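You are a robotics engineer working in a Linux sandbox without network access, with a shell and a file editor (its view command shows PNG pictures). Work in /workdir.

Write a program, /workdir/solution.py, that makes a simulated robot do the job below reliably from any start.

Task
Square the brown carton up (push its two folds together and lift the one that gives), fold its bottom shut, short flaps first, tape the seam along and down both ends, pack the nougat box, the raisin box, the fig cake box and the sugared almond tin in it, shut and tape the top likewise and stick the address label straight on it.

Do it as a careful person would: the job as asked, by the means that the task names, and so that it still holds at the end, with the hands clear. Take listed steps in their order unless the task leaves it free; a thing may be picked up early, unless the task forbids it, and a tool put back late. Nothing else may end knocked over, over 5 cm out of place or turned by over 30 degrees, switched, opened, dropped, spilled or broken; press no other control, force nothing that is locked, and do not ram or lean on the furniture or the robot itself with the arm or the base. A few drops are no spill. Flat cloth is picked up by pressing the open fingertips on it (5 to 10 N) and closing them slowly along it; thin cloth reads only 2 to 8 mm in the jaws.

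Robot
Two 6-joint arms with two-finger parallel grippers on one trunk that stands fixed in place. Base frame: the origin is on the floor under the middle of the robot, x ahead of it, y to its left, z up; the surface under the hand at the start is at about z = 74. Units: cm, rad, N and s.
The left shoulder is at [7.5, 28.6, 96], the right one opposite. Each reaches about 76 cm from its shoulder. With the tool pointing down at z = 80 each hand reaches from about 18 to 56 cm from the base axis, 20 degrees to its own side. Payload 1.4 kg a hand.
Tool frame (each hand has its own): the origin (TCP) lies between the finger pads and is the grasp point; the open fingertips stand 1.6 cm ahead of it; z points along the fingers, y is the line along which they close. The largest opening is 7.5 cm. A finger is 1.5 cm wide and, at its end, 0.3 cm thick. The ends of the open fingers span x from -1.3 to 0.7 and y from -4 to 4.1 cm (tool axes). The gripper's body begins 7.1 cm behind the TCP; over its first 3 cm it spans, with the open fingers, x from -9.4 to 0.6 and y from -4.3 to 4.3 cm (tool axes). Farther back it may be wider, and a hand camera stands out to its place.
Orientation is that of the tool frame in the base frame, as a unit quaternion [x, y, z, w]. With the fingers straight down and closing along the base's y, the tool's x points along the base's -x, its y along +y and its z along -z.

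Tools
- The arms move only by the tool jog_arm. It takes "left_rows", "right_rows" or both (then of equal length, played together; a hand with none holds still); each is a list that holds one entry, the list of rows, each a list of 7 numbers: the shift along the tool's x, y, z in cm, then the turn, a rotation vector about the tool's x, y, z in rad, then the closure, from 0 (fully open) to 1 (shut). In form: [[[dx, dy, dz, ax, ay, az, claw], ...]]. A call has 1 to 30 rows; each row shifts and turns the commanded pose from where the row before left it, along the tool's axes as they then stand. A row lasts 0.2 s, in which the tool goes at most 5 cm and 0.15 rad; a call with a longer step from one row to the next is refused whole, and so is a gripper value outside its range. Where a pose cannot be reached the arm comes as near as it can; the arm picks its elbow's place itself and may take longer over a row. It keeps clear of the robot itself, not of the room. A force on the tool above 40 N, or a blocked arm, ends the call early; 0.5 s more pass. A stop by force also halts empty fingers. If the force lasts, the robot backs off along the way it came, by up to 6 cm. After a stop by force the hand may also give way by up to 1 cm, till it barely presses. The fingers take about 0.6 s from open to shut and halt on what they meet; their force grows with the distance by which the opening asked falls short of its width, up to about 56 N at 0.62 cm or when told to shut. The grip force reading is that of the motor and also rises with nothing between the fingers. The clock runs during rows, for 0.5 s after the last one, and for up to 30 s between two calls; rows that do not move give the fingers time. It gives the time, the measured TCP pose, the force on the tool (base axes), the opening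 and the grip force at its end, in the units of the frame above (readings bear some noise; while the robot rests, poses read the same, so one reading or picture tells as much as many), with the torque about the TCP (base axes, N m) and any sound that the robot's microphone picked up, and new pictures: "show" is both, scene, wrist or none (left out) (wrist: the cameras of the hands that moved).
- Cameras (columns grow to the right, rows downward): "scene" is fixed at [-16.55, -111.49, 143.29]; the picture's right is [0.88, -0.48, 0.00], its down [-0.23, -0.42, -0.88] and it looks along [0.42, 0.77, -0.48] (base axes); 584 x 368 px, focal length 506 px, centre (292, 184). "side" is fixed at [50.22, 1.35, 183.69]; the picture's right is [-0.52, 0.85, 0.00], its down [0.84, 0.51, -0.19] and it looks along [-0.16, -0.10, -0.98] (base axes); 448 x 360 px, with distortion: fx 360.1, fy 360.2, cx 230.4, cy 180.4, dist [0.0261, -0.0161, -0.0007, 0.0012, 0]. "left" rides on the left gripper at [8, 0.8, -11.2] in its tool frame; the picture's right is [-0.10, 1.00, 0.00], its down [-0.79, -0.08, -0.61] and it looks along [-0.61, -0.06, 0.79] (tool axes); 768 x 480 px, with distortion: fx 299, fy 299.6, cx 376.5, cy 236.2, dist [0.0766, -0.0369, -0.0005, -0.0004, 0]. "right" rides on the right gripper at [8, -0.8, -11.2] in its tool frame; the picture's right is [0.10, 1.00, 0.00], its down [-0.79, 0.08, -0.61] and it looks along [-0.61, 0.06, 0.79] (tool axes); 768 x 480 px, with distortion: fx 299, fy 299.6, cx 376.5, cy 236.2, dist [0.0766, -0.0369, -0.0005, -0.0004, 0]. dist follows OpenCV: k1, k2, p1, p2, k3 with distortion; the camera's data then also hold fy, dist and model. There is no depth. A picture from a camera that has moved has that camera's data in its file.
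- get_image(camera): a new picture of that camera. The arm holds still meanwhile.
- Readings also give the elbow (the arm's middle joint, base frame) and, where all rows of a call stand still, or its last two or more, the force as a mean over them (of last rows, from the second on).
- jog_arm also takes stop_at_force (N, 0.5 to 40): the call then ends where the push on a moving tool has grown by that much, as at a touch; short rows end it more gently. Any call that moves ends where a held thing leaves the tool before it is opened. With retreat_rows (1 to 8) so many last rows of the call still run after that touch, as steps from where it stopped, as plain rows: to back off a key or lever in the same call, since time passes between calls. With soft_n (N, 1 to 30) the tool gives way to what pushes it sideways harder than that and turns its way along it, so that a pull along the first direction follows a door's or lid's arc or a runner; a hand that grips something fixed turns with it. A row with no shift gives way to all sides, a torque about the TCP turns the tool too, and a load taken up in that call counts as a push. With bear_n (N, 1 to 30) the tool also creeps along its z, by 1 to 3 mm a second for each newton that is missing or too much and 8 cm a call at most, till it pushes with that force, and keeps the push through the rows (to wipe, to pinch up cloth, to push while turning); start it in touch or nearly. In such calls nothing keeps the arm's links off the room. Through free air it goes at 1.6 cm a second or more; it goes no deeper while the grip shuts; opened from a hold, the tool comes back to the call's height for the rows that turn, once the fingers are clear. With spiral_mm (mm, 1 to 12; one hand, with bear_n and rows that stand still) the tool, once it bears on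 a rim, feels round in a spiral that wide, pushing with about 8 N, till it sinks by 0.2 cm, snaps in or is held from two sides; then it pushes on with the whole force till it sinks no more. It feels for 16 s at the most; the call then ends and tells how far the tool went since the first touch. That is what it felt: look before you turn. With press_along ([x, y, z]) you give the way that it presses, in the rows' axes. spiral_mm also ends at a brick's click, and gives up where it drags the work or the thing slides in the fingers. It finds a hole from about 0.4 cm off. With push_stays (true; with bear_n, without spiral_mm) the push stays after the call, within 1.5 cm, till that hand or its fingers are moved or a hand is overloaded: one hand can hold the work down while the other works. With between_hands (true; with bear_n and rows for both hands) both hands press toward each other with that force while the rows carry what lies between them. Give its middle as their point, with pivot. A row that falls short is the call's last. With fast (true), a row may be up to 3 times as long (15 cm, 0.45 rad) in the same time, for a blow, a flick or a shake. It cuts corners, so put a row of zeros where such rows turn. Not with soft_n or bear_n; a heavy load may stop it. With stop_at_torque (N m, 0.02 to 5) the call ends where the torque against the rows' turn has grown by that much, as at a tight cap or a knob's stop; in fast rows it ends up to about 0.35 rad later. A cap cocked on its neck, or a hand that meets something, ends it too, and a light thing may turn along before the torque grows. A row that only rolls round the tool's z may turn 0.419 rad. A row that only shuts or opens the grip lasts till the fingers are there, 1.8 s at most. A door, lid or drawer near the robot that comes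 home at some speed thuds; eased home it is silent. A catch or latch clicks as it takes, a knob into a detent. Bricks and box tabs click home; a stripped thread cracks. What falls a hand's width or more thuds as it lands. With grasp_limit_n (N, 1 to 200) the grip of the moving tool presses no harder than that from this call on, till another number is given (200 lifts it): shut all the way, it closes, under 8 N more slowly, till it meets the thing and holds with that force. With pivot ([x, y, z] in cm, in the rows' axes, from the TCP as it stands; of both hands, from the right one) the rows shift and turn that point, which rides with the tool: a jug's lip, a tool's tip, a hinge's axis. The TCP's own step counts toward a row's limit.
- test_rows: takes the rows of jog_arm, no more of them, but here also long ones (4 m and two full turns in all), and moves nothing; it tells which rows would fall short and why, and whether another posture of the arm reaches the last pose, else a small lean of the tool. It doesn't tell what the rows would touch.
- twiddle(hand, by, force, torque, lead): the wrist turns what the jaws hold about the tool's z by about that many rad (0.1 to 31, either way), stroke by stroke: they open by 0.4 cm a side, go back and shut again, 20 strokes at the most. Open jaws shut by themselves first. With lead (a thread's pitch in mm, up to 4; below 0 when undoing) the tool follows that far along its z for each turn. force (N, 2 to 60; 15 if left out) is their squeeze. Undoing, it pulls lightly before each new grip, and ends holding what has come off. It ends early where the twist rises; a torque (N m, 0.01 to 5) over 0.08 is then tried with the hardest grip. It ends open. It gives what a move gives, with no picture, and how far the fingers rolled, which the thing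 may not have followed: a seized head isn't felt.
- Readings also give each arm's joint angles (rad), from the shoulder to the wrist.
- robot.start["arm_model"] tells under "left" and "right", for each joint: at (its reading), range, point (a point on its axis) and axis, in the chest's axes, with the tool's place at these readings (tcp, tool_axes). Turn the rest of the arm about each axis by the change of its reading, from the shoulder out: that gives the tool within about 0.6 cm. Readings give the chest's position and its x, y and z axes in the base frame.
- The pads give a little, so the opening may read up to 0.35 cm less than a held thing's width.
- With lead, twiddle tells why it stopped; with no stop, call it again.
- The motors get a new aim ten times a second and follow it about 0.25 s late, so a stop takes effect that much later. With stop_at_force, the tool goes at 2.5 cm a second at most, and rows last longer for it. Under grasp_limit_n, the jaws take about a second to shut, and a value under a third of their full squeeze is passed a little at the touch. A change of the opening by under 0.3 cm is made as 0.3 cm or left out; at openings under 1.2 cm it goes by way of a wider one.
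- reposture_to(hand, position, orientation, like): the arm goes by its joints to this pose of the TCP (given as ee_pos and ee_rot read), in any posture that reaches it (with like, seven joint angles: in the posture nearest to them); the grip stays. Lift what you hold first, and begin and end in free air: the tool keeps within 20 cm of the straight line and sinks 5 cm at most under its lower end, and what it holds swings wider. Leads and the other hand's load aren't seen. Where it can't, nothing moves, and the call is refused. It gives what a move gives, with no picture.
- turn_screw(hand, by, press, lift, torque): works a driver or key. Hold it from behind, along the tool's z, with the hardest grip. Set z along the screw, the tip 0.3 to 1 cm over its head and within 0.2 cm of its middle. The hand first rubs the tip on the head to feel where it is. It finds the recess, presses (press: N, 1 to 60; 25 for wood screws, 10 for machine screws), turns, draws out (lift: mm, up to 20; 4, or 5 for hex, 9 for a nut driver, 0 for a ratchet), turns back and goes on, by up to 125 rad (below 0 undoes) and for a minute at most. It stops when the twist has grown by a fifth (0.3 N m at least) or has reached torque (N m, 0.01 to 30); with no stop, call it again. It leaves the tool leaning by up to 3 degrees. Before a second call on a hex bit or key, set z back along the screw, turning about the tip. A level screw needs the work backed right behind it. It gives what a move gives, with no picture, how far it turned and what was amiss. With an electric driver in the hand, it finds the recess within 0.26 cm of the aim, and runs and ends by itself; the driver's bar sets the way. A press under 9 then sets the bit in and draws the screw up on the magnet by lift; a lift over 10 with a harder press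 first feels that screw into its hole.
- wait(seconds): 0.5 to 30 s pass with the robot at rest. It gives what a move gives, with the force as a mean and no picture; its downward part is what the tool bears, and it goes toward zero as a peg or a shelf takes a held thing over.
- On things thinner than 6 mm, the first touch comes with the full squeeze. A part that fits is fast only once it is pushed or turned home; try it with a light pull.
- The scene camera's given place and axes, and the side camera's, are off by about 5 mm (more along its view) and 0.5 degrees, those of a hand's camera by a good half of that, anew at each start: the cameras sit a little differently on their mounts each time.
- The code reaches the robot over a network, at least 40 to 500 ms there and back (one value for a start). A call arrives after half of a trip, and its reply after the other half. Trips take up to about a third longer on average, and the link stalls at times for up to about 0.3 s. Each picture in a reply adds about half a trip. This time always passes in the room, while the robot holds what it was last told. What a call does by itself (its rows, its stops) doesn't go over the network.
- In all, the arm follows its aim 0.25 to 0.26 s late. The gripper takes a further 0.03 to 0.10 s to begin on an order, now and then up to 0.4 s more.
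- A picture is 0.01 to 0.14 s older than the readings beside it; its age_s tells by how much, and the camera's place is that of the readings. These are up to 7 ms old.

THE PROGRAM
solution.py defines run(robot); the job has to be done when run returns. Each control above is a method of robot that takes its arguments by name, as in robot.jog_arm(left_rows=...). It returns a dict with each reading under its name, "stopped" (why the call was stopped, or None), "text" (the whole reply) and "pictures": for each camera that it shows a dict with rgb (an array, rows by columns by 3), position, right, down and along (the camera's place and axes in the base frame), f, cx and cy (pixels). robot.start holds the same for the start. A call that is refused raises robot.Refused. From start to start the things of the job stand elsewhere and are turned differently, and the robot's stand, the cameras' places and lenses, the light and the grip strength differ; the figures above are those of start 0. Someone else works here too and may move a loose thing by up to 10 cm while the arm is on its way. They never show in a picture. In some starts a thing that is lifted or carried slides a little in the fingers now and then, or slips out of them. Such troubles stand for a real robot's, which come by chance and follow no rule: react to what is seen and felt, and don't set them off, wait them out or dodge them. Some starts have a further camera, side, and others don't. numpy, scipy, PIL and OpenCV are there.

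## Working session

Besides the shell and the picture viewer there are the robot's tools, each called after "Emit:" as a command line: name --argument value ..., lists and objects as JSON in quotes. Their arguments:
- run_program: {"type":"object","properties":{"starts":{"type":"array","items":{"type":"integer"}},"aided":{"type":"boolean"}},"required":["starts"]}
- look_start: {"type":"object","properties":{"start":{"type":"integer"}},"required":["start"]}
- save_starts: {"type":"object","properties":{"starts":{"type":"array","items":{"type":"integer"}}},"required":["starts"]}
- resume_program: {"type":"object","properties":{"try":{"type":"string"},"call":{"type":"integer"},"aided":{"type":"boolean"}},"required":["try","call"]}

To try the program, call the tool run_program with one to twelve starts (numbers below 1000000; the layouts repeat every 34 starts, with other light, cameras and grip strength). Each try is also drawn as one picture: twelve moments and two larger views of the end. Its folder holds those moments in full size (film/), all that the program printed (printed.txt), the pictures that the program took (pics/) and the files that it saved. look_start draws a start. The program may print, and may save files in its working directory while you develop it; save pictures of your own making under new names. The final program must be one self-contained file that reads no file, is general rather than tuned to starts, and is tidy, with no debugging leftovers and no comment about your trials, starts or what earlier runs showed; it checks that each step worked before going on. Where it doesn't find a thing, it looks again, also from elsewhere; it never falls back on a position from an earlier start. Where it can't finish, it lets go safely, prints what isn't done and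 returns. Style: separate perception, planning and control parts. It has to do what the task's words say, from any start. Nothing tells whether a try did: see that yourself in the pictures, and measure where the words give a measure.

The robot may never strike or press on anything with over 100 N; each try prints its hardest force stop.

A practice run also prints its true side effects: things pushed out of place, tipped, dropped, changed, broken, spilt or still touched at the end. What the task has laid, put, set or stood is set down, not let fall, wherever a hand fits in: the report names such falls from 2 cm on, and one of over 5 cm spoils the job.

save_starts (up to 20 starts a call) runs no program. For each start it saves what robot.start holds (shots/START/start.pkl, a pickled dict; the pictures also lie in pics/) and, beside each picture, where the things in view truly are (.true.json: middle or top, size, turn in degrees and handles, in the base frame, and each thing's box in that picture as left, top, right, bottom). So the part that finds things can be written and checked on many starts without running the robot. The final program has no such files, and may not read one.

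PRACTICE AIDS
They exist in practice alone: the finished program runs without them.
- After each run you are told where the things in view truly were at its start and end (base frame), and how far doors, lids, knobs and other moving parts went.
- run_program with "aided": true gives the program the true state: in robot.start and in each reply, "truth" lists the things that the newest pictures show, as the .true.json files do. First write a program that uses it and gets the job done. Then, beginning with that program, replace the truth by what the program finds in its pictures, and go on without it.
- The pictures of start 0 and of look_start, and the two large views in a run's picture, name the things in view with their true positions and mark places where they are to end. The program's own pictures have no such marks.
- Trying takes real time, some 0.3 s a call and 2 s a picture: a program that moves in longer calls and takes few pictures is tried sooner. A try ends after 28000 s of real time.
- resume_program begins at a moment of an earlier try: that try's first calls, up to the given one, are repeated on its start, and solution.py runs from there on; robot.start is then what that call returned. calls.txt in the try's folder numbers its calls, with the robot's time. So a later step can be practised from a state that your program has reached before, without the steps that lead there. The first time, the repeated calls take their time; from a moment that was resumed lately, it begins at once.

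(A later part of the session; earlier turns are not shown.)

```bash
cd /workdir; cat dev/steps.py
```

```text
DRY = False
def skim(rig, h, poses, own, want):
    for P in poses:
        rig.move(**{h: P}, speed=2.5, rest=1)
        rig.arms[h].trim = rig.arms[h].trim + 0.8 * Z * (want - (rig.at[h] @ own)[2])
def true_box():
    K, th = true_carton()
    return Pose(K @ vec(-7.5 * cs(th)[0], -7.5 + 7.5 * cs(th)[1], 0), K.R @ rot(Z, (90 - th) / 2))
def stand(x, y, near=0):
    if DRY: return Pose((x, y, TABLE), rot(Z, near))
    B = true_box()
    return Pose((B.p[0], B.p[1], TABLE), rot(Z, near + wrap(heading(B.R[:, 0]) - near, 180)))
PARK = {'left': Pose((30, 22, 104), down(-15, 15)), 'right': Pose((30, -34, 104), down(10, 15))}
def margin(hand, poses):
    return min(solve_arm(hand, getattr(p, 'pose', p))[1] for p in poses)
def best(hand, options, make, enough=0.25):
    return max(options, key=lambda o: min(margin(hand, make(o)), enough))
def tumble(rig, H, half, pts, target, force=9.0, gap=7.5, lean=0, guard=False):
    """H: level frame between the hands, y to the left; pts: the hull in it."""
    depth = lambda a: -(pts @ rot(Y, a).T)[:, 2].min()
    def right(H, out, tilt):
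        return H @ tip_at(-Y * (half + 0.3 + out), pivot_R(tilt))
    tilt = best('right', (10, 20, 30, 40, 50), lambda t: [right(H, 0, t), right(H.shifted(Z * 8), 5, t)])
    def hands(H, a, out=0, f=0, lean=0):
        d = rot(Y, 25 + a) @ X
        L = H @ tip_at(Y * (half + 0.2 + out), rot(X, lean) @ aim(-Y * cs(27)[0] + d * cs(27)[1], d))
        return dict(left=Push(L, -H.R[:, 1] * f), right=Push(right(H, out, tilt), H.R[:, 1] * f))
    hull = Block(H @ Pose((pts.max(0) + pts.min(0)) / 2), np.ptp(pts, axis=0))
    travel(rig, 'left', hands(H, 0, 4)['left'].pose, [hull], 1 - gap / 7.5); kn(rig, 'round', [])
    if guard:
        rig.move(left=hands(H, 0, 1)['left'], rest=1, speed=8); rig.settle('left')
    else:
        travel(rig, 'right', hands(H, 0, 4)['right'].pose, [hull, GUN_BLOCK], 1)
        rig.move(**hands(H, 0, 2), rest=1, speed=8)
        rig.settle(*HANDS)
    rig.move(**hands(H, 0), speed=4)
    rig.move(**hands(H, 0, 0, force), speed=3, rest=1, show='scene'); kn(rig, 'held')
    E = Pose((target[0], target[1], H.p[2]), rot(Z, target[2]))
    for angles in [(a,) for a in range(0, 91, 15)]:
        way = []
        for a in angles:
            P = H.toward(E, min(1, a / 60)); P.p[2] = TABLE + depth(a) + 2.5
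            way.append(hands(P, a, 0, force))
        rig.move(left=[w['left'] for w in way], right=[w['right'] for w in way], speed=8, rest=1, show='scene'); kn(rig, 'turn'); assert DRY or true_box().p[2] > 83
    P.p[2] = TABLE + depth(90) - 0.3
    rig.move(**hands(P, 90, 0, force), speed=3, rest=1); kn(rig, 'down')
    rig.move(**hands(P, 90, 0.5, 0), speed=3)
    way = [hands(P, 90, 3), hands(P.shifted(Z * 4), 50, 6)]
    rig.move(left=[w['left'] for w in way], right=[w['right'] for w in way], show='scene'); kn(rig, 'free', [])
def corners(lo, hi): return np.array([[x, y, z] for x in (lo[0], hi[0]) for y in (lo[1], hi[1]) for z in (lo[2], hi[2])], float)
def swivel(rig, S, half, top, target, flap=0):
    """Pinch the near flap and turn the carton clockwise. S: stand frame with x away from the robot."""
    E = Pose((target[0], target[1], TABLE), rot(Z, target[2]))
    grips = [Pose((-half, 0, top - 7.5), rot(Y, -flap)) @ tip_at((0, y, 5.2), down(90, t)) for t in (30, 20, 40) for y in (-3, 0, -6)]
    G = best('right', grips, lambda G: [S.toward(E, t) @ G.ahead(-b).shifted(Z) for t in (0, 0.5, 1) for b in (0, 5)])
    P = S @ G
    travel(rig, 'right', P.ahead(-6).shifted(Z * 1), [tube(S @ Pose(R=rot(Z, 90)), top)], 0.4)
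    rig.move(right=P, rest=1); rig.settle('right')
    rig.move(right=1, rest=6, grasp_limit_n=15); kn(rig, 'pinch %.2f' % rig.gap['right'], ['right'])
    rig.move(right=[S.toward(E, t).shifted(Z * 0.7) @ G for t in np.linspace(0, 1, 7)] + [E @ G], speed=8, rest=1); rig.settle('right'); kn(rig, 'yawed', ['right'])
    rig.move(right=0.4, rest=3)
    rig.move(right=(E @ G).ahead(-5).shifted(Z * 1), show='scene'); kn(rig, 'free', [])
def folder(S, half, hinge, r=5.8):
    def hands(a, f=0, out=0, up=0):
        c, sn = cs(a); d = {}
        for h, sg in (('left', 1), ('right', -1)):
            own = vec(-1 + 1.5 * np.clip((a - 30) / 30, 0, 1), 0, 1.6)
            p = vec(0 if half > 10 else -2, sg * (half + out - r * sn + 0.2 * c), hinge + up + r * c + 0.2 * sn)
            d[h] = Push(S @ at_point(p, (rot(Y, -22) @ down(-90, 36) if sg > 0 else rot(Y, -3) @ down(90, 45)) if half > 10 else rot(Y, -20) @ down(-90 * sg, 47), own), S.R @ vec(0, -sg * c, -sn) * f, own)
        return d
    return hands
def fold(rig, S, half, hinge, moment, angles, r=5.8, ahead=0):
    """Fold the left and the right flap of the stand frame S (y across their hinges) at once."""
    hands = folder(S, half, hinge, r)
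    hull = Block(S.shifted(Z * (hinge + 7.9) / 2), (38 - 2 * half, 2 * half + 3, hinge + 7.9))
    for h in ('right', 'left'):
        travel(rig, h, hands(22, 0, 4.5, 1)[h].pose, [hull, GUN_BLOCK], 0.3)
    rig.settle(*HANDS)
    rig.move(**hands(22), speed=4)
    for a in angles:
        at = lambda a: hands(a, moment / r * np.interp(a, (25, 50), (0, 1)))
        ok = rig.track(left=at(a)['left'], right=at(a + ahead * (90 - a) / 90)['right'], within=0.7, show='scene' if a in (60, angles[-1]) else 'none'); kn(rig, 'fold%d' % a)
        assert DRY or max(np.linalg.norm(rig.error(h)) for h in HANDS) < 2.5
    mark(rig, 'folded%d' % half, stage=2.5 if half > 10 else 5)
    return hands
def unfold(rig, hands):
    way = [hands(75), hands(45, 0, 0, 2), hands(0, 0, 4, 2)]
    both(rig, way, speed=8, show='scene'); kn(rig, 'free', [])
OPEN_HULL = np.array([[x, y, z] for x in (-11.2, 11.2) for y in (-7.5, 7.5) for z in (-12.3, 12.3)])
SIZES = {'nougat box': (13, 5.2, 2.4), 'raisin box': (8.5, 5, 3.6), 'fig cake box': (8, 5, 3), 'sugared almond tin': (5.2, 5.2, 5.8)}
def true_blocks():
    b = [Block(Pose(TRUTH[n]['centre'], rot(Z, TRUTH[n]['yaw'])), s) for n, s in SIZES.items() if n in TRUTH and TRUTH[n]['centre'][1] > 9]

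    b.append(Block(Pose((57.8, 23, 77.7)), (17, 12, 7.6)))
    b.append(Block(Pose((84, -15, 90)), (24, 60, 34)))
    return b
GUN_BLOCK = Block(Pose((46.1, -43.6, 76.9), rot(Z, 10)), (30, 13, 5.8))
def travel(rig, hand, goal, blocks, claw=None, load=np.zeros((0, 4)), spare=5.0):
    other = HANDS[hand == 'left']
    c, r = arm_balls(other, solve_arm(other, rig.at[other])[0], hand_balls(rig.gap[other]))
    gap = max(rig.gap[hand], 0 if claw is None else 7.5 * (1 - claw))
    space = Space(hand, np.r_[hand_balls(gap), load], list(blocks) + true_blocks(), (c[0], r))
    q, m, _ = solve_arm(hand, getattr(goal, 'pose', goal))
    ends = space.room(np.array([solve_arm(hand, rig.goal(hand))[0], q]))
    path = m > 0 and next(filter(None, (space.route(solve_arm(hand, rig.goal(hand))[0], q, spare * k) for k in (1, 0.6, 0.3, 0.12))), None)
    if m < 0.08 or ends[1] < 0.5 or not path: print('travel', hand, 'margin %.2f' % m, q, 'room', ends, space.rooms(q[None])[0].round(1))
    if not path:
        print('no route'); pickle.dump((hand, space.own, [(b.pose.p, b.pose.R, b.half) for b in space.blocks], space.other, solve_arm(hand, rig.goal(hand))[0], q), open('noroute.pkl', 'wb')); raise SystemExit
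    rows = rows_along(space, path)
    if isinstance(goal, Push): rows = [Push(p, goal.force, goal.point) for p in rows]
    return rig.move(**{hand: [p if claw is None else (p, claw) for p in rows]}, speed=25, spin=0.73, rest=1)
def tube(S, height=24.6):
    return Block(S.shifted(Z * height / 2), (24, 19, height))
def pivot_R(tilt): return rot(Y, -tilt) @ rot(X, 52) @ down(0)
def square(rig):
    F = true_flat()
    flat = Block(F @ Pose((4.8, 3.5, 0.6)), (24.6, 37, 1.2))
    own = vec(-0.25, 0.3, 1.6)
    T = lambda x, z, t=35, y=9: F @ at_point((x, y, z), rot(Y, -t) @ down(-90), own)
    ownr = vec(-0.25, -0.3, 1.6)
    U = lambda y, z, lean=24, x=-4: F @ at_point((x, y, z), rot(X, lean) @ down(0, 8), ownr)
    travel(rig, 'right', U(-17.5, 2.5), [flat, GUN_BLOCK], 1)
    travel(rig, 'left', T(-9.5, 2.5), [flat], 1)
    rig.move(left=T(-9.3, 1.6), right=U(-17, 1.4), rest=1)
    rig.skim('left', F.R[:, 0], 2.7, hover=0.6)
    P = rig.goal('left').shifted(-Z * 0.3)
    rig.move(left=Push(P, F.R @ vec(0.5, 0, -9)), speed=2, rest=2); kn(rig, 'pin', ['left'])
    F = true_flat()
    E = rig.skim('right', F.R[:, 1], 3.6, hover=0.3) or rig.goal('right')
    _, y0, z = F.inv() @ (E @ ownr); print(y0, z)
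    def Q(a, fa, fn, dr=0, lean=24, x=-4):
        c, sn = cs(a); r = 15.2 + dr
        return Push(U(y0 + 15.2 - r * c, z + r * sn, lean, x), F.R @ (vec(0, sn, c) * fn + vec(0, c, -sn) * fa), ownr)
    rig.move(right=Q(0, 2.5, 0), speed=2.5, rest=1)
    rig.move(right=[Q(*w) for w in [(5, 3, 1, 0, 28), (12, 3, 1, 0, 36), (25, 2.5, 1, 0, 52)]], speed=4, rest=1, show='scene'); kn(rig, 'lift', ['right'])
    assert DRY or TRUTH['left wall']['now'] > 15
    rig.move(right=[Q(*w) for w in [(45, 1, 1, -1, 60, -3), (65, 0, 1, -2.5, 60, 0.5), (87, 0, 1, -3.5, 54, 4)]], speed=7, rest=1); kn(rig, 'lift', ['right']); mark(rig, 'upright')
    for top in (138, 138):
        way = [Q(a, 0, 1, -3.5, 54 - 0.4 * (a - 87), 4) for a in np.linspace(87, top, 4)]
        rig.move(right=way, speed=8, rest=10); kn(rig, 'over', ['right'])
        rig.move(right=[Q(a, 0, 0, -3.5, 54 - 0.4 * (a - 87), 4) for a in (125, 105, 87, 68)], speed=8, rest=2); kn(rig, 'back', [])
        if not DRY and TRUTH['left wall']['now'] > 85: break
    rig.move(left=[P.shifted(Z * 0.5), P.ahead(-3), P.ahead(-7).shifted(Z)], speed=5, rest=1, show='scene'); kn(rig, 'unpinned', [])

def both(rig, way, **kw):
    return rig.move(left=[w['left'] for w in way], right=[w['right'] for w in way], **kw)
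def upend(rig, H, target, ready=False, half=11.17, depth=22.3, zg=6.2, lean=0, t0=69):
    """H: level frame at the lying carton's middle, x away from its mouth."""
    def hands(S, turn, tilt, back=0, lift=0):
        z = depth * cs(turn)[1] + zg * cs(turn)[0] + lift
        return {h: (S @ tip_at((0, s * half, z), rot(Y, -tilt) @ rot(X, -s * lean) @ down(0))).ahead(-back) for h, s in zip(HANDS, (1, -1))}
    S = H @ Pose((-10.0, 0, 0)); S.p[2] = TABLE
    if not ready:
        for h in HANDS[::-1]:
            travel(rig, h, hands(S, 0, t0, 3.6)[h], [Block(H @ Pose((depth / 2 - 11.15, 0, 0)), (depth + 2.3, 2 * half + 0.6, 38 - 2 * half)), GUN_BLOCK], 0.55)
        rig.settle(*HANDS)
        both(rig, [hands(S, 0, t0)], speed=5, rest=1); rig.settle(*HANDS); mark(rig, 'around', stage=1.5)
    rig.move(left=1, right=1, rest=6, grasp_limit_n=10); kn(rig, 'pinch %.2f %.2f' % (rig.gap['left'], rig.gap['right']), [])
    assert DRY or min(rig.gap.values()) > 0.1
    E = Pose((target[0], target[1], TABLE), rot(Z, target[2])) @ Pose((zg - 18.67 + half, 0, 0))
    M = S.toward(E, 0.5)
    both(rig, [hands(S.toward(M, a / 50), a, t0 - a, 0, 0.8) for a in range(10, 50, 10)] + [hands(M, 50, t0 - 50, 0, 0.3)], speed=8, rest=1, show='scene'); kn(rig, 'half', [])
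    for h in HANDS:
        rig.move(**{h: 0.6}, rest=2)
        rig.move(**{h: hands(M, 50, 60, 0, 0.3)[h]}, rest=1); rig.settle(h)
        rig.move(**{h: 1}, rest=6, show='scene'); kn(rig, 'regrip %.2f %.2f' % (rig.gap['left'], rig.gap['right']), [])
    both(rig, [hands(M.toward(E, (a - 50) / 40), a, 110 - a, 0, 1.0) for a in range(60, 91, 10)] + [hands(E, 90, 20)], speed=8, rest=2, show='scene'); kn(rig, 'down')
    rig.move(left=0.6, right=0.6, rest=3)
    both(rig, [hands(E, 90, 20, 5)], speed=6, rest=1, show='scene'); kn(rig, 'free', [])
def long_grip(sg, S, hinge, a, lead=0):
    """Pinch on a long flap's end; S: stand frame with y along the carton, sg: the flap's side in x."""
    H = S @ Pose((7.67 * sg, -8.9 if sg > 0 else -7.8, hinge), rot(Y, -a * sg))
    return H @ tip_at((0, 0, 4.3), rot(Y, -lead * sg) @ down(90, (75 if hinge > 12 else 68) if sg > 0 else 68))
def open_hull(S, hinge): return Block(S.shifted(Z * (hinge + 7.6) / 2), (16, 22.6, hinge + 7.6))
def take_flap(rig, sg, S, hinge):
    P = long_grip(sg, S, hinge, 0, 3 + 3 * sg)
    travel(rig, 'right', P.ahead(-6.5), [open_hull(S, hinge), GUN_BLOCK], 0.45)
    rig.move(right=P, rest=1, speed=8); rig.settle('right')
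    rig.move(right=(long_grip(sg, S, hinge, 3, 2), 1), rest=5, grasp_limit_n=45); kn(rig, 'pinch %.2f' % rig.gap['right'], ['right'])
def bend(rig, sg, S, hinge, angles):
    for a in angles:
        rig.track(right=Push(long_grip(sg, S, hinge, a, 2), (0, 0, -1)), tries=1, within=0.8, show='scene'); kn(rig, 'bend%d %.2f' % (a, rig.gap['right']), ['right'])
def let_go(rig, sg, S, hinge):
    rig.call('wait', seconds=3)
    P = long_grip(sg, S, hinge, 44)
    rig.move(right=P, speed=6)
    rig.move(right=0.65, rest=2)
    rig.move(right=[P.ahead(-3.6), P.ahead(-4.6).shifted(Z * 1.5)], speed=8, show='scene'); kn(rig, 'let go', [])
def carry(rig, sg, S, E, hinge, a=3):
    n = 2 + int(S.gap(E)[1] / 0.25)
    rig.move(right=[long_grip(sg, S.toward(E, k / n).shifted(Z * 0.3), hinge, a) for k in range(n + 1)] + [long_grip(sg, E, hinge, a)], speed=8, rest=1)
    rig.settle('right', show='scene'); kn(rig, 'carried', ['right'])
def across(x, y, yaw): return stand(x, y, yaw + 90) @ Pose(R=rot(Z, -90))
A = Pose((41.5, -3.5, TABLE), rot(Z, -26))
B = Pose((50, -10, TABLE), rot(Z, -85))
def edge_pose(N, hinge, x, y, z, fw=10): return N @ at_point((x, y, hinge + z), rot(Y, -fw) @ rot(X, -44) @ down(90), vec(-1, 0, 1.6))
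def first(rig, hinge):
    S = across(*A.p[:2], -26)
    take_flap(rig, -1, S, hinge)
    carry(rig, -1, S, A, hinge); mark(rig, 'pinched', stage=2.7)
    N = across(*A.p[:2], -26)
    E = lambda *a: edge_pose(N, hinge, *a)
    way = [E(2.5, 14, 5, 25), E(2.5, 5, 5, 18), E(3, -6.0, 4.5)]
    travel(rig, 'left', way[0], [open_hull(N, hinge)], 1); rig.settle('left')
    rig.move(left=way[1:], speed=8, rest=1); rig.settle('left')
    rig.move(left=Push(E(3.2, -6.0, -1.2), (0, 0, -2.5)), speed=5, rest=1, show='both'); kn(rig, 'held')
    bend(rig, -1, A, hinge, (20, 38))
    rig.move(left=[E(3.2, -6.0, 2), E(3, 5, 3, 18), E(3, 16, 4, 25)], speed=8); kn(rig, 'off', [])
    mark(rig, 'bent', stage=2.8)
    bend(rig, -1, A, hinge, (54, 70)); let_go(rig, -1, A, hinge); mark(rig, 'tucked', stage=3)
def second(rig, hinge):
    S = across(*A.p[:2], -26)
    travel(rig, 'left', PARK['left'], [open_hull(S, hinge)])
    take_flap(rig, 1, S, hinge)
    carry(rig, 1, S, B, hinge)
    bend(rig, 1, B, hinge, (25, 50, 70)); let_go(rig, 1, B, hinge); mark(rig, 'second', stage=4)
def lid(S, hinge): return Block(S.shifted(Z * (hinge + 4.6) / 2), (16, 22.6, hinge + 4.6))
def weigh(S, hinge, z, f=0, y=-7.5):
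    own = vec(0.5, 0, 1.6)
    return Push(S @ at_point((0, y, hinge + z), rot(Y, -7 * (hinge < 12)) @ down(90, 48), own), (0, 0, -f), own)
def hold_shut(rig, hinge):
    S = across(*B.p[:2], -90)
    travel(rig, 'left', weigh(S, hinge, 7).pose, [lid(S, hinge)], 0.2); rig.settle('left')
    for z, f in ((3.6, 1), (2, 7), (0.2, 12)):
        rig.track(left=weigh(S, hinge, z, f), tries=2, show='scene'); kn(rig, 'weigh', ['left'])
GUN0 = Pose((46.1, -43.6, 76.9), rot(Z, 10)) @ Pose((13.4, -5.25, 0))
def take_gun(rig, blocks):
    P = GUN0 @ grip(30)
    travel(rig, 'right', P.shifted(Z * 7), blocks + [GUN_BLOCK], 0); rig.settle('right')
    rig.move(right=P.shifted(Z * 0.2), rest=1); rig.settle('right')
    rig.move(right=1, rest=5, grasp_limit_n=200); kn(rig, 'grip %.2f' % rig.gap['right'], ['right'])
    rig.arms['right'].weight, rig.arms['right'].weight_at = 4.0, grip(30).inv() @ vec(-12, 5, 0)
    rig.move(right=P.shifted(Z * 12), rest=1, show='both')
GUN_BALLS = np.array([(0, 0, 1.5, 1.7), (0, 0, -1.5, 1.7), (-4, 2, 0, 3.5), (-10.3, 6.2, 0, 6.2), (-20, 4.4, 0, 2), (-26, 4.4, 0, 2.3)], float)
def gun_load(G): return np.c_[G.inv() @ GUN_BALLS[:, :3], GUN_BALLS[:, 3]]
def roller(S, y, z, phi, fy=0, fz=0, G=grip(30)):
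    return Push(S @ gun((0, y, z), -90, phi) @ G, S.R @ vec(0, fy, fz), G.inv().p)
def rn(rig, S, s='', G=grip(30)):
    g = S.inv() @ rig.at['right'] @ G.inv()
    print('   roller', g.p.round(1), 'phi %.0f' % math.degrees(math.atan2(g.R[1, 0], -g.R[2, 0])), 'w', g.R[:, 2].round(2), end=' '); kn(rig, s, ['right'])
def short_grip(sg, S, hinge, a, back=0):
    return (S @ Pose((1.8, 11.17 * sg, hinge - 0.4), rot(X, a * sg)) @ tip_at((0, 0, 4.8), down(0, 36))).ahead(-back)
def crease(rig, sg, hinge):
    S = across(*A.p[:2], -26)
    G = lambda a, back=0: short_grip(sg, S, hinge, a, back)
    travel(rig, 'left', G(0, 5.8), [open_hull(S, hinge)], 0.4); rig.settle('left')
    rig.move(left=G(0), rest=1, speed=8); rig.settle('left')
    rig.move(left=1, rest=5, grasp_limit_n=45); kn(rig, 'pinch %.2f' % rig.gap['left'], ['left'])
    for a in (25, 52):
        rig.move(left=[G(a - 12), G(a)], speed=8, rest=1, show='scene'); kn(rig, 'crease%d' % a, ['left'])
    rig.call('wait', seconds=2)
    rig.move(left=G(28), speed=8); rig.move(left=0.6, rest=2)
    rig.move(left=[G(28, 3), G(20, 7)], speed=8, show='scene'); kn(rig, 'let go', [])

def fit_grip(rig):
    if DRY: return grip(30)
    return (true_gun(rig.at['right'] @ grip(30).inv()) @ Pose((0.15, -1.15, 0))).inv() @ rig.at['right']
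def gn(rig, S, G, s):
    g = S.inv() @ rig.at['right'] @ G.inv(); t = g if DRY else S.inv() @ true_gun(S @ g) @ Pose((0.15, -1.15, 0))
    print('  read', g.p.round(1), 'true', t.p.round(1), 'phi %.0f' % math.degrees(math.atan2(t.R[1, 0], -t.R[2, 0])), rig.reply.get('heard', ''), end=' '); kn(rig, s, ['right'])
def side_hold(S, hinge, z, f=0):
    own = vec(0.5, 0, 1.6)
    return Push(S @ at_point((-5.8, -5, hinge + z), down(40, 48), own), (0, 0, -f), own)
def tape(rig, hinge, stage, shift=7):
    top, end, r = hinge + 0.2, 11.35, 1.25
    S = across(50.9, -10.4, -87)
    def go(*w, s='', tries=2):
        if len(w) > 1: rig.move(right=[roller(S, *a, G=G) for a in w[:-1]], speed=4)
        rig.track(right=roller(S, *w[-1], G=G), speed=4, tries=tries, within=0.4, show='scene'); gn(rig, S, G, s)
    G = grip(30)
    if stage < 8:
        travel(rig, 'right', roller(S, end + 2, top + 3, 46).pose, [Block(S.shifted(Z * top / 2), (16, 23, top))], load=gun_load(G)); rig.move(right=(), show='scene')
        G = fit_grip(rig)
        go((end + 3, top + 1, 42), (end + 3, top - 3.3, 35), s='behind'); mark(rig, 'behind', stage=8)
    G = fit_grip(rig)
    if stage < 9:
        go((end + r + 0.7, top - 3.3, 30), s='close')
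        go((end + r, top - 3.3, 28, -3, 0), s='wall', tries=1)
        go((end + r, top - 2, 29, -3, 0), (end + r, top, 32, -3, 0), s='up', tries=1)
        go((end + r * 0.8, top + r * 0.8, 34, -2, 0), (end - 0.3, top + r + 0.2, 33, 0, 0), s='edge')
        go((end - 0.3, top + r, 33, 0, -6), s='top', tries=1)
        go((5, top + r, 30, 0, -6), s='roll', tries=1)
        go((0.5, top + r, 26, 0, -6), s='roll', tries=1)
        rig.move(left=[weigh(S, hinge, 1), weigh(S, hinge, 3, 0, -9), weigh(S @ Pose((-12, 0, 0)), hinge, 4, 0, -10)], speed=8, show='scene'); kn(rig, 'left off', [])
        mark(rig, 'half', stage=9)
    if stage < 10:
        go((-6, top + r, 40, 0, -6), s='roll', tries=1)
        go((-end + 0.5, top + r, 50, 0, -6), s='roll', tries=1)
        go((-end - r * 0.7, top + r * 0.7, 52, 0, -2), (-end - r - 0.3, top - 0.6, 55, 0, 0), s='edge')
        S = S @ Pose((0, shift, 0))
        go((-end - r, top - 0.6, 68, 0, 0), s='pushed')
        if not DRY: S = across(58, -10, -87)
        travel(rig, 'left', side_hold(S, hinge, 3).pose, [Block(S.shifted(Z * top / 2), (16, 23, top))], 1); rig.settle('left')
        rig.move(left=side_hold(S, hinge, 0.2, 12), speed=4, rest=1, show='scene'); kn(rig, 'side hold', ['left']); mark(rig, 'side', stage=10)
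    if not DRY: S = across(58, -10, -87)
    G = fit_grip(rig)
    go((-end - r, top - 0.3, 66, 4, 0), s='wall', tries=1)
    for k in (1, 2, 3):
        go((-end - r + 0.6 * k, top - 2 * k, 66, 4, 0), s='down', tries=1)
    mark(rig, 'down', stage=11)
    for phi in (50, 43, 36):
        go((-end - r + 1.2, top - 6, phi, 3, 0), s='tilt', tries=1)
    go((-end - 5, top - 6, 35), (-end - 5, top + 2, 35), s='off', tries=1)
    rig.move(left=[side_hold(S, hinge, 1), side_hold(S, hinge, 3).pose.ahead(-12)], show='both'); mark(rig, 'taped', stage=12)
def tape2(rig, hinge, stage, s0):
    top, end, r = hinge + 0.2, 11.35, 1.25
    S = across(*B.p[:2], -90)
    def go(*w, s='', tries=2):
        rig.arms['right'].point = G.inv().p
        if len(w) > 1: rig.move(right=[roller(S, *a, G=G) for a in w[:-1]], speed=4)
        rig.track(right=roller(S, *w[-1], G=G), speed=4, tries=tries, within=0.4, show='scene'); gn(rig, S, G, s)
        rig.arms['right'].point = TIP
    G = grip(30)
    if stage < s0:
        travel(rig, 'right', roller(S, end + 3, top + 3, 36).pose, [Block(S.shifted(Z * top / 2), (16, 23, top))], load=gun_load(G)); rig.move(right=(), show='scene')
        G = fit_grip(rig)
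        go((end + 3, top + 1, 30), (end + 3, top - 5.7, 21), s='behind'); mark(rig, 'behind', stage=s0)
    G = fit_grip(rig)
    if stage < s0 + 1:
        go((end + r + 0.9, top - 5.7, 19), s='close')
        go((end + r, top - 5.7, 19, -3.5, 0), s='wall', tries=1); rig.look('right')
        go((end + r, top - 3, 22, -3.5, 0), (end + r, top, 30, -3, 0), s='up', tries=1)
        go((end + r * 0.8, top + r * 0.8, 34, -2, 0), (end - 0.3, top + r + 0.2, 33, 0, 0), s='edge')
        go((end - 1.5, top + r, 33, 0, -4), s='top', tries=1)
        go((5, top + r, 30, 0, -6), s='roll', tries=1)
        go((0.5, top + r, 26, 0, -6), s='roll', tries=1)
        rig.move(left=[weigh(S, hinge, 1), weigh(S, hinge, 3, 0, -9), weigh(S @ Pose((-12, 0, 0)), hinge, 4, 0, -10)], speed=8, show='scene'); kn(rig, 'left off', [])
        mark(rig, 'half', stage=s0 + 1)
    if stage < s0 + 2:
        go((-6, top + r, 40, 0, -6), s='roll', tries=1)
        go((-end + 0.5, top + r, 44, 0, -6), s='roll', tries=1)
        go((-end - r * 0.7, top + r * 0.7, 45, 0, -2), (-end - r - 0.3, top, 46, 0, -1), (-end - r - 0.2, top - 1.7, 46, 0, -1), s='edge', tries=3)
        go((-end - r, top - 1.8, 46, 2, -1), (-end - r + 2.5, top - 2.4, 51, 3, -1), s='push', tries=1)
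        S = S @ Pose((0, 7, 0))
        go((-end - r, top - 2.4, 55, 3, -1), s='pushed', tries=1)
        if not DRY: S = across(*B.p[:2], -85)
        travel(rig, 'left', side_hold(S, hinge, 3).pose, [Block(S.shifted(Z * top / 2), (16, 23, top))], 1); rig.settle('left')
        rig.move(left=side_hold(S, hinge, 0.2, 12), speed=4, rest=1, show='scene'); kn(rig, 'side hold', ['left']); mark(rig, 'side', stage=s0 + 2)
    G = fit_grip(rig)
    go((-end - r, top - 2.4, 55, 4, -1), s='wall', tries=1)
    for k in (2, 3):
        go((-end - r + 0.3 * k, top - 1.8 * k, 55, 4, -1), s='down', tries=1)
    for phi in (43, 36):
        go((-end - r + 0.8, top - 5.4, phi, 3, 0), s='tilt', tries=1)
    go((-end - 5, top - 5.4, 35), (-end - 5, top + 2, 35), s='off', tries=1)
    rig.move(left=[side_hold(S, hinge, 1), side_hold(S, hinge, 3).pose.ahead(-12)], show='both')
def put_gun(rig, blocks):
    P = GUN0 @ grip(30)
    travel(rig, 'right', P.shifted(Z * 6), blocks, load=gun_load(grip(30)) * vec(1, 1, 1, 0.8)); rig.settle('right')
    rig.move(right=P.shifted(Z * 0.5), speed=5, rest=1, show='scene'); rig.arms['right'].weight = 0
    rig.move(right=P, speed=3, rest=1); rig.move(right=0, rest=3)
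    rig.move(right=P.shifted(Z * 8), show='both'); print(TRUTH['red tape gun'])

def topple(rig, S, E, force=6.0, p0=68, p1=20, lean=42, d=3.0, zg=12.5):
    """S: stand frame, x along the carton; E: where the pinch ends."""
    def hands(H, a, out=0, f=0, back=0):
        R = rot(Y, -(p0 + (p1 - p0) * a / 90))
        w = {}
        for h, sg in zip(HANDS, (1, -1)):
            own = vec(-0.25, 3.75 * sg, 1.5)
            w[h] = Push((H @ at_point(Y * sg * (7.85 + out), R @ rot(X, -lean * sg) @ down(0), own)).ahead(-back), -H.R[:, 1] * sg * f, own)
        return w
    H = S @ Pose((d - 11.35, 0, zg))
    hull = Block(S.shifted(Z * 8.7), (23, 16, 17.4))
    for h in HANDS: travel(rig, h, hands(H, 0, 0.8, 0, 5)[h].pose, [hull, GUN_BLOCK], 0)
    rig.settle(*HANDS)
    rig.move(**hands(H, 0, 1.0), rest=1, speed=6); rig.settle(*HANDS)
    rig.move(**hands(H, 0), speed=4)
    rig.move(**hands(H, 0, 0, force), speed=3, rest=1, show='both'); kn(rig, 'held')
    top = math.hypot(22.7 - d, zg) + 2.0
    def at(t, z, x=5.5):
        P = H.toward(E @ Pose(X * x), t); P.p[2] = TABLE + z
        return P
    both(rig, [hands(at(t, zg + (top - zg) * t), 90 * t, 0, force) for t in np.linspace(0.1, 1, 10)], speed=6, rest=6, show='scene'); kn(rig, 'hung')
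    P = at(1, 22.7 - d, 0)
    both(rig, [hands(Q, 90, 0, force) for Q in (at(1, 24.4 - d), at(1, 23.7 - d, 2.5), P)], speed=3, rest=1, show='scene'); kn(rig, 'down')
    rig.move(**hands(P, 90, 0.6, 0), speed=3)
    both(rig, [hands(P, 90, 1.2, 0, 2), hands(P, 90, 1, 0, 6)], speed=8, show='scene'); kn(rig, 'free', [])
GOODS = {'nougat box': (13, 5.2, 2.4), 'fig cake box': (8, 5, 3), 'raisin box': (8.5, 5, 3.6), 'sugared almond tin': (5.2, 5.2, 5.8)}
SLOTS = {'nougat box': (-3.5, -4.0, -15, 1.5, -12), 'fig cake box': (-4.7, 1.7, -4, 2.5, -14), 'raisin box': (4.7, 1.7, -5, 2.6, -14), 'sugared almond tin': (6.2, -3.9, -14, 0, -24)}
def item_grip(name, s, tilt, lean=0):
    return tip_at((s, 0, max(0.9, GOODS[name][2] - (2.4 if 'tin' in name else 1.8))), rot(X, lean) @ down(0, tilt))
def item_load(name, G):
    l, w, h = GOODS[name]
    return np.array([(*(G.inv() @ vec(x, 0, h / 2)), math.hypot(w, h) / 2 + 0.3) for x in np.linspace(-1, 1, 3) * (l - w) / 2])
def slot_path(C, name):
    x, y, lean, s, tilt = SLOTS[name]
    at = lambda y, z, lean: C @ Pose((x, y, z + abs(cs(lean)[1]) * 2.6), rot(X, lean) @ rot(Z, 180 * (x > 0))) @ item_grip(name, s, tilt)
    side = -1.5 + 0.35 * (y + 1.5) + lean * 0.07
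    return [at(-2.5, 19.3, -22), at(side - 0.5, 12, min(lean, -10)), at(side + 0.3, 8.5, min(lean, -5)), at(y, 4.2 if 'tin' in name else 3.6, lean), at(y, 0.5, lean)]
def true_item(name):
    t = TRUTH[name]; return Pose((*t['centre'][:2], TABLE), rot(Z, t['yaw']))
def pick(rig, name, P, blocks):
    travel(rig, 'left', P.ahead(-6), blocks, 0); rig.settle('left', show='wrist')
    rig.move(left=P.ahead(-2.5), speed=6, rest=1); rig.settle('left')
    rig.move(left=P, speed=4, rest=1); rig.settle('left')
    rig.move(left=1, rest=6, grasp_limit_n=16, show='both'); print(name, 'gap', rig.gap['left'], rig.reply['left_gripper_force'], rig.error('left'))
    rig.arms['left'].weight = 1.2
    rig.move(left=P.shifted(Z * 8), speed=8, rest=1); TRUTH.pop(name, None)
def let_down(rig, name, way, back):
    for P in way[:-1]:
        rig.move(left=P, speed=7, rest=1); e = rig.error('left')
        if np.linalg.norm(e) > 2.0: rig.move(left=(), show='both'); print('stuck', e); raise SystemExit
        rig.settle('left', tries=1, within=0.3); print('   e', e, rig.force['left'], end='')
    rig.move(left=way[-1], speed=3, rest=1, show='both'); print('   e', rig.error('left'), rig.force['left'], TRUTH.get(name, {}).get('centre'))
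    rig.arms['left'].weight = 0
    rig.move(left=1 - (GOODS[name][1] + 0.9) / 7.5, rest=3)
    rig.move(left=back, speed=8, rest=1, show='both'); print({k: v for k, v in TRUTH.get(name, {}).items() if k in ('centre', 'yaw', 'tilt', 'call')})
def pack(rig, name, C):
    hull = Block(C.shifted(Z * 8.7), (23, 16, 17.4))
    way = slot_path(C, name); G = item_grip(name, *SLOTS[name][3:]); I = true_item(name)
    picks = [I @ Pose(R=rot(Z, a)) @ G for a in range(0, 360, 15 if 'tin' in name else 180)]
    P = best('left', picks, lambda P: [P, P.ahead(-6), P.shifted(Z * 8)])
    pick(rig, name, P, [hull])
    travel(rig, 'left', way[0].shifted(Z * 3), [hull], load=item_load(name, G)); rig.settle('left', show='wrist')
    let_down(rig, name, way, way[-2::-1] + [way[0].shifted(Z * 2)]); kn(rig, 'packed', [])
def park(rig, name, target, blocks, s=0, tilts=(0, 15, 30)):
    I = true_item(name)
    options = [(I @ Pose(R=rot(Z, a)), item_grip(name, s, t)) for a in range(0, 360, 15 if 'tin' in name else 180) for t in tilts]
    I, G = best('left', options, lambda o: [o[0] @ o[1], (o[0] @ o[1]).shifted(Z * 8), target @ o[1]])
    pick(rig, name, I @ G, blocks)
    P = target @ G
    travel(rig, 'left', P.shifted(Z * 6), blocks, load=item_load(name, G)); rig.settle('left')
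    let_down(rig, name, [P.shifted(Z * 2), P.shifted(Z * 0.1)], [P.ahead(-7)])
    if DRY: TRUTH[name] = dict(centre=target.p + Z * 1.5, yaw=heading(target.R[:, 0]))
def bring(rig, S, E, hinge, lift=0.4):
    """S, E: stand frames (x along the carton). Pinch an upright flap and move the carton."""
    options = [(h, Pose(R=rot(Z, a)) @ tip_at((x, 7.67 if a % 180 == 0 else 11.17, hinge + 4.8), down(r, t)))
               for h in HANDS for a in (0, 90, 180, 270) for x in (0,) for r in (0, 180) for t in (0, 15, 30, 45)]
    path = lambda G: [(S @ G).ahead(-5)] + [S.toward(E, t).shifted(Z * lift) @ G for t in np.linspace(0, 1, 6)] + [E @ G, (E @ G).ahead(-5)]
    h, G = max(options, key=lambda o: min(margin(o[0], path(o[1])), 0.3) + 0.01 * (o[0] == 'right'))
    way = path(G); hull = Block(S.shifted(Z * (hinge + 7.5) / 2), (23, 16, hinge + 7.5))
    o = HANDS[h == 'left']; travel(rig, o, PARK[o], [hull, GUN_BLOCK])
    travel(rig, h, way[0], [hull, GUN_BLOCK], 0.3); rig.settle(h)
    rig.move(**{h: S @ G}, speed=6, rest=1); rig.settle(h)
    rig.move(**{h: 1}, rest=5, grasp_limit_n=30); kn(rig, 'pinch %s %.2f' % (h, rig.gap[h]), [h])
    rig.move(**{h: way[1:-1]}, speed=7, rest=1); rig.settle(h)
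    rig.move(**{h: 0.6}, rest=3); rig.move(**{h: way[-1]}, speed=8, show='scene'); kn(rig, 'brought', [])
    travel(rig, h, PARK[h], [Block(E.shifted(Z * (hinge + 7.5) / 2), (23, 16, hinge + 7.5)), GUN_BLOCK])
```

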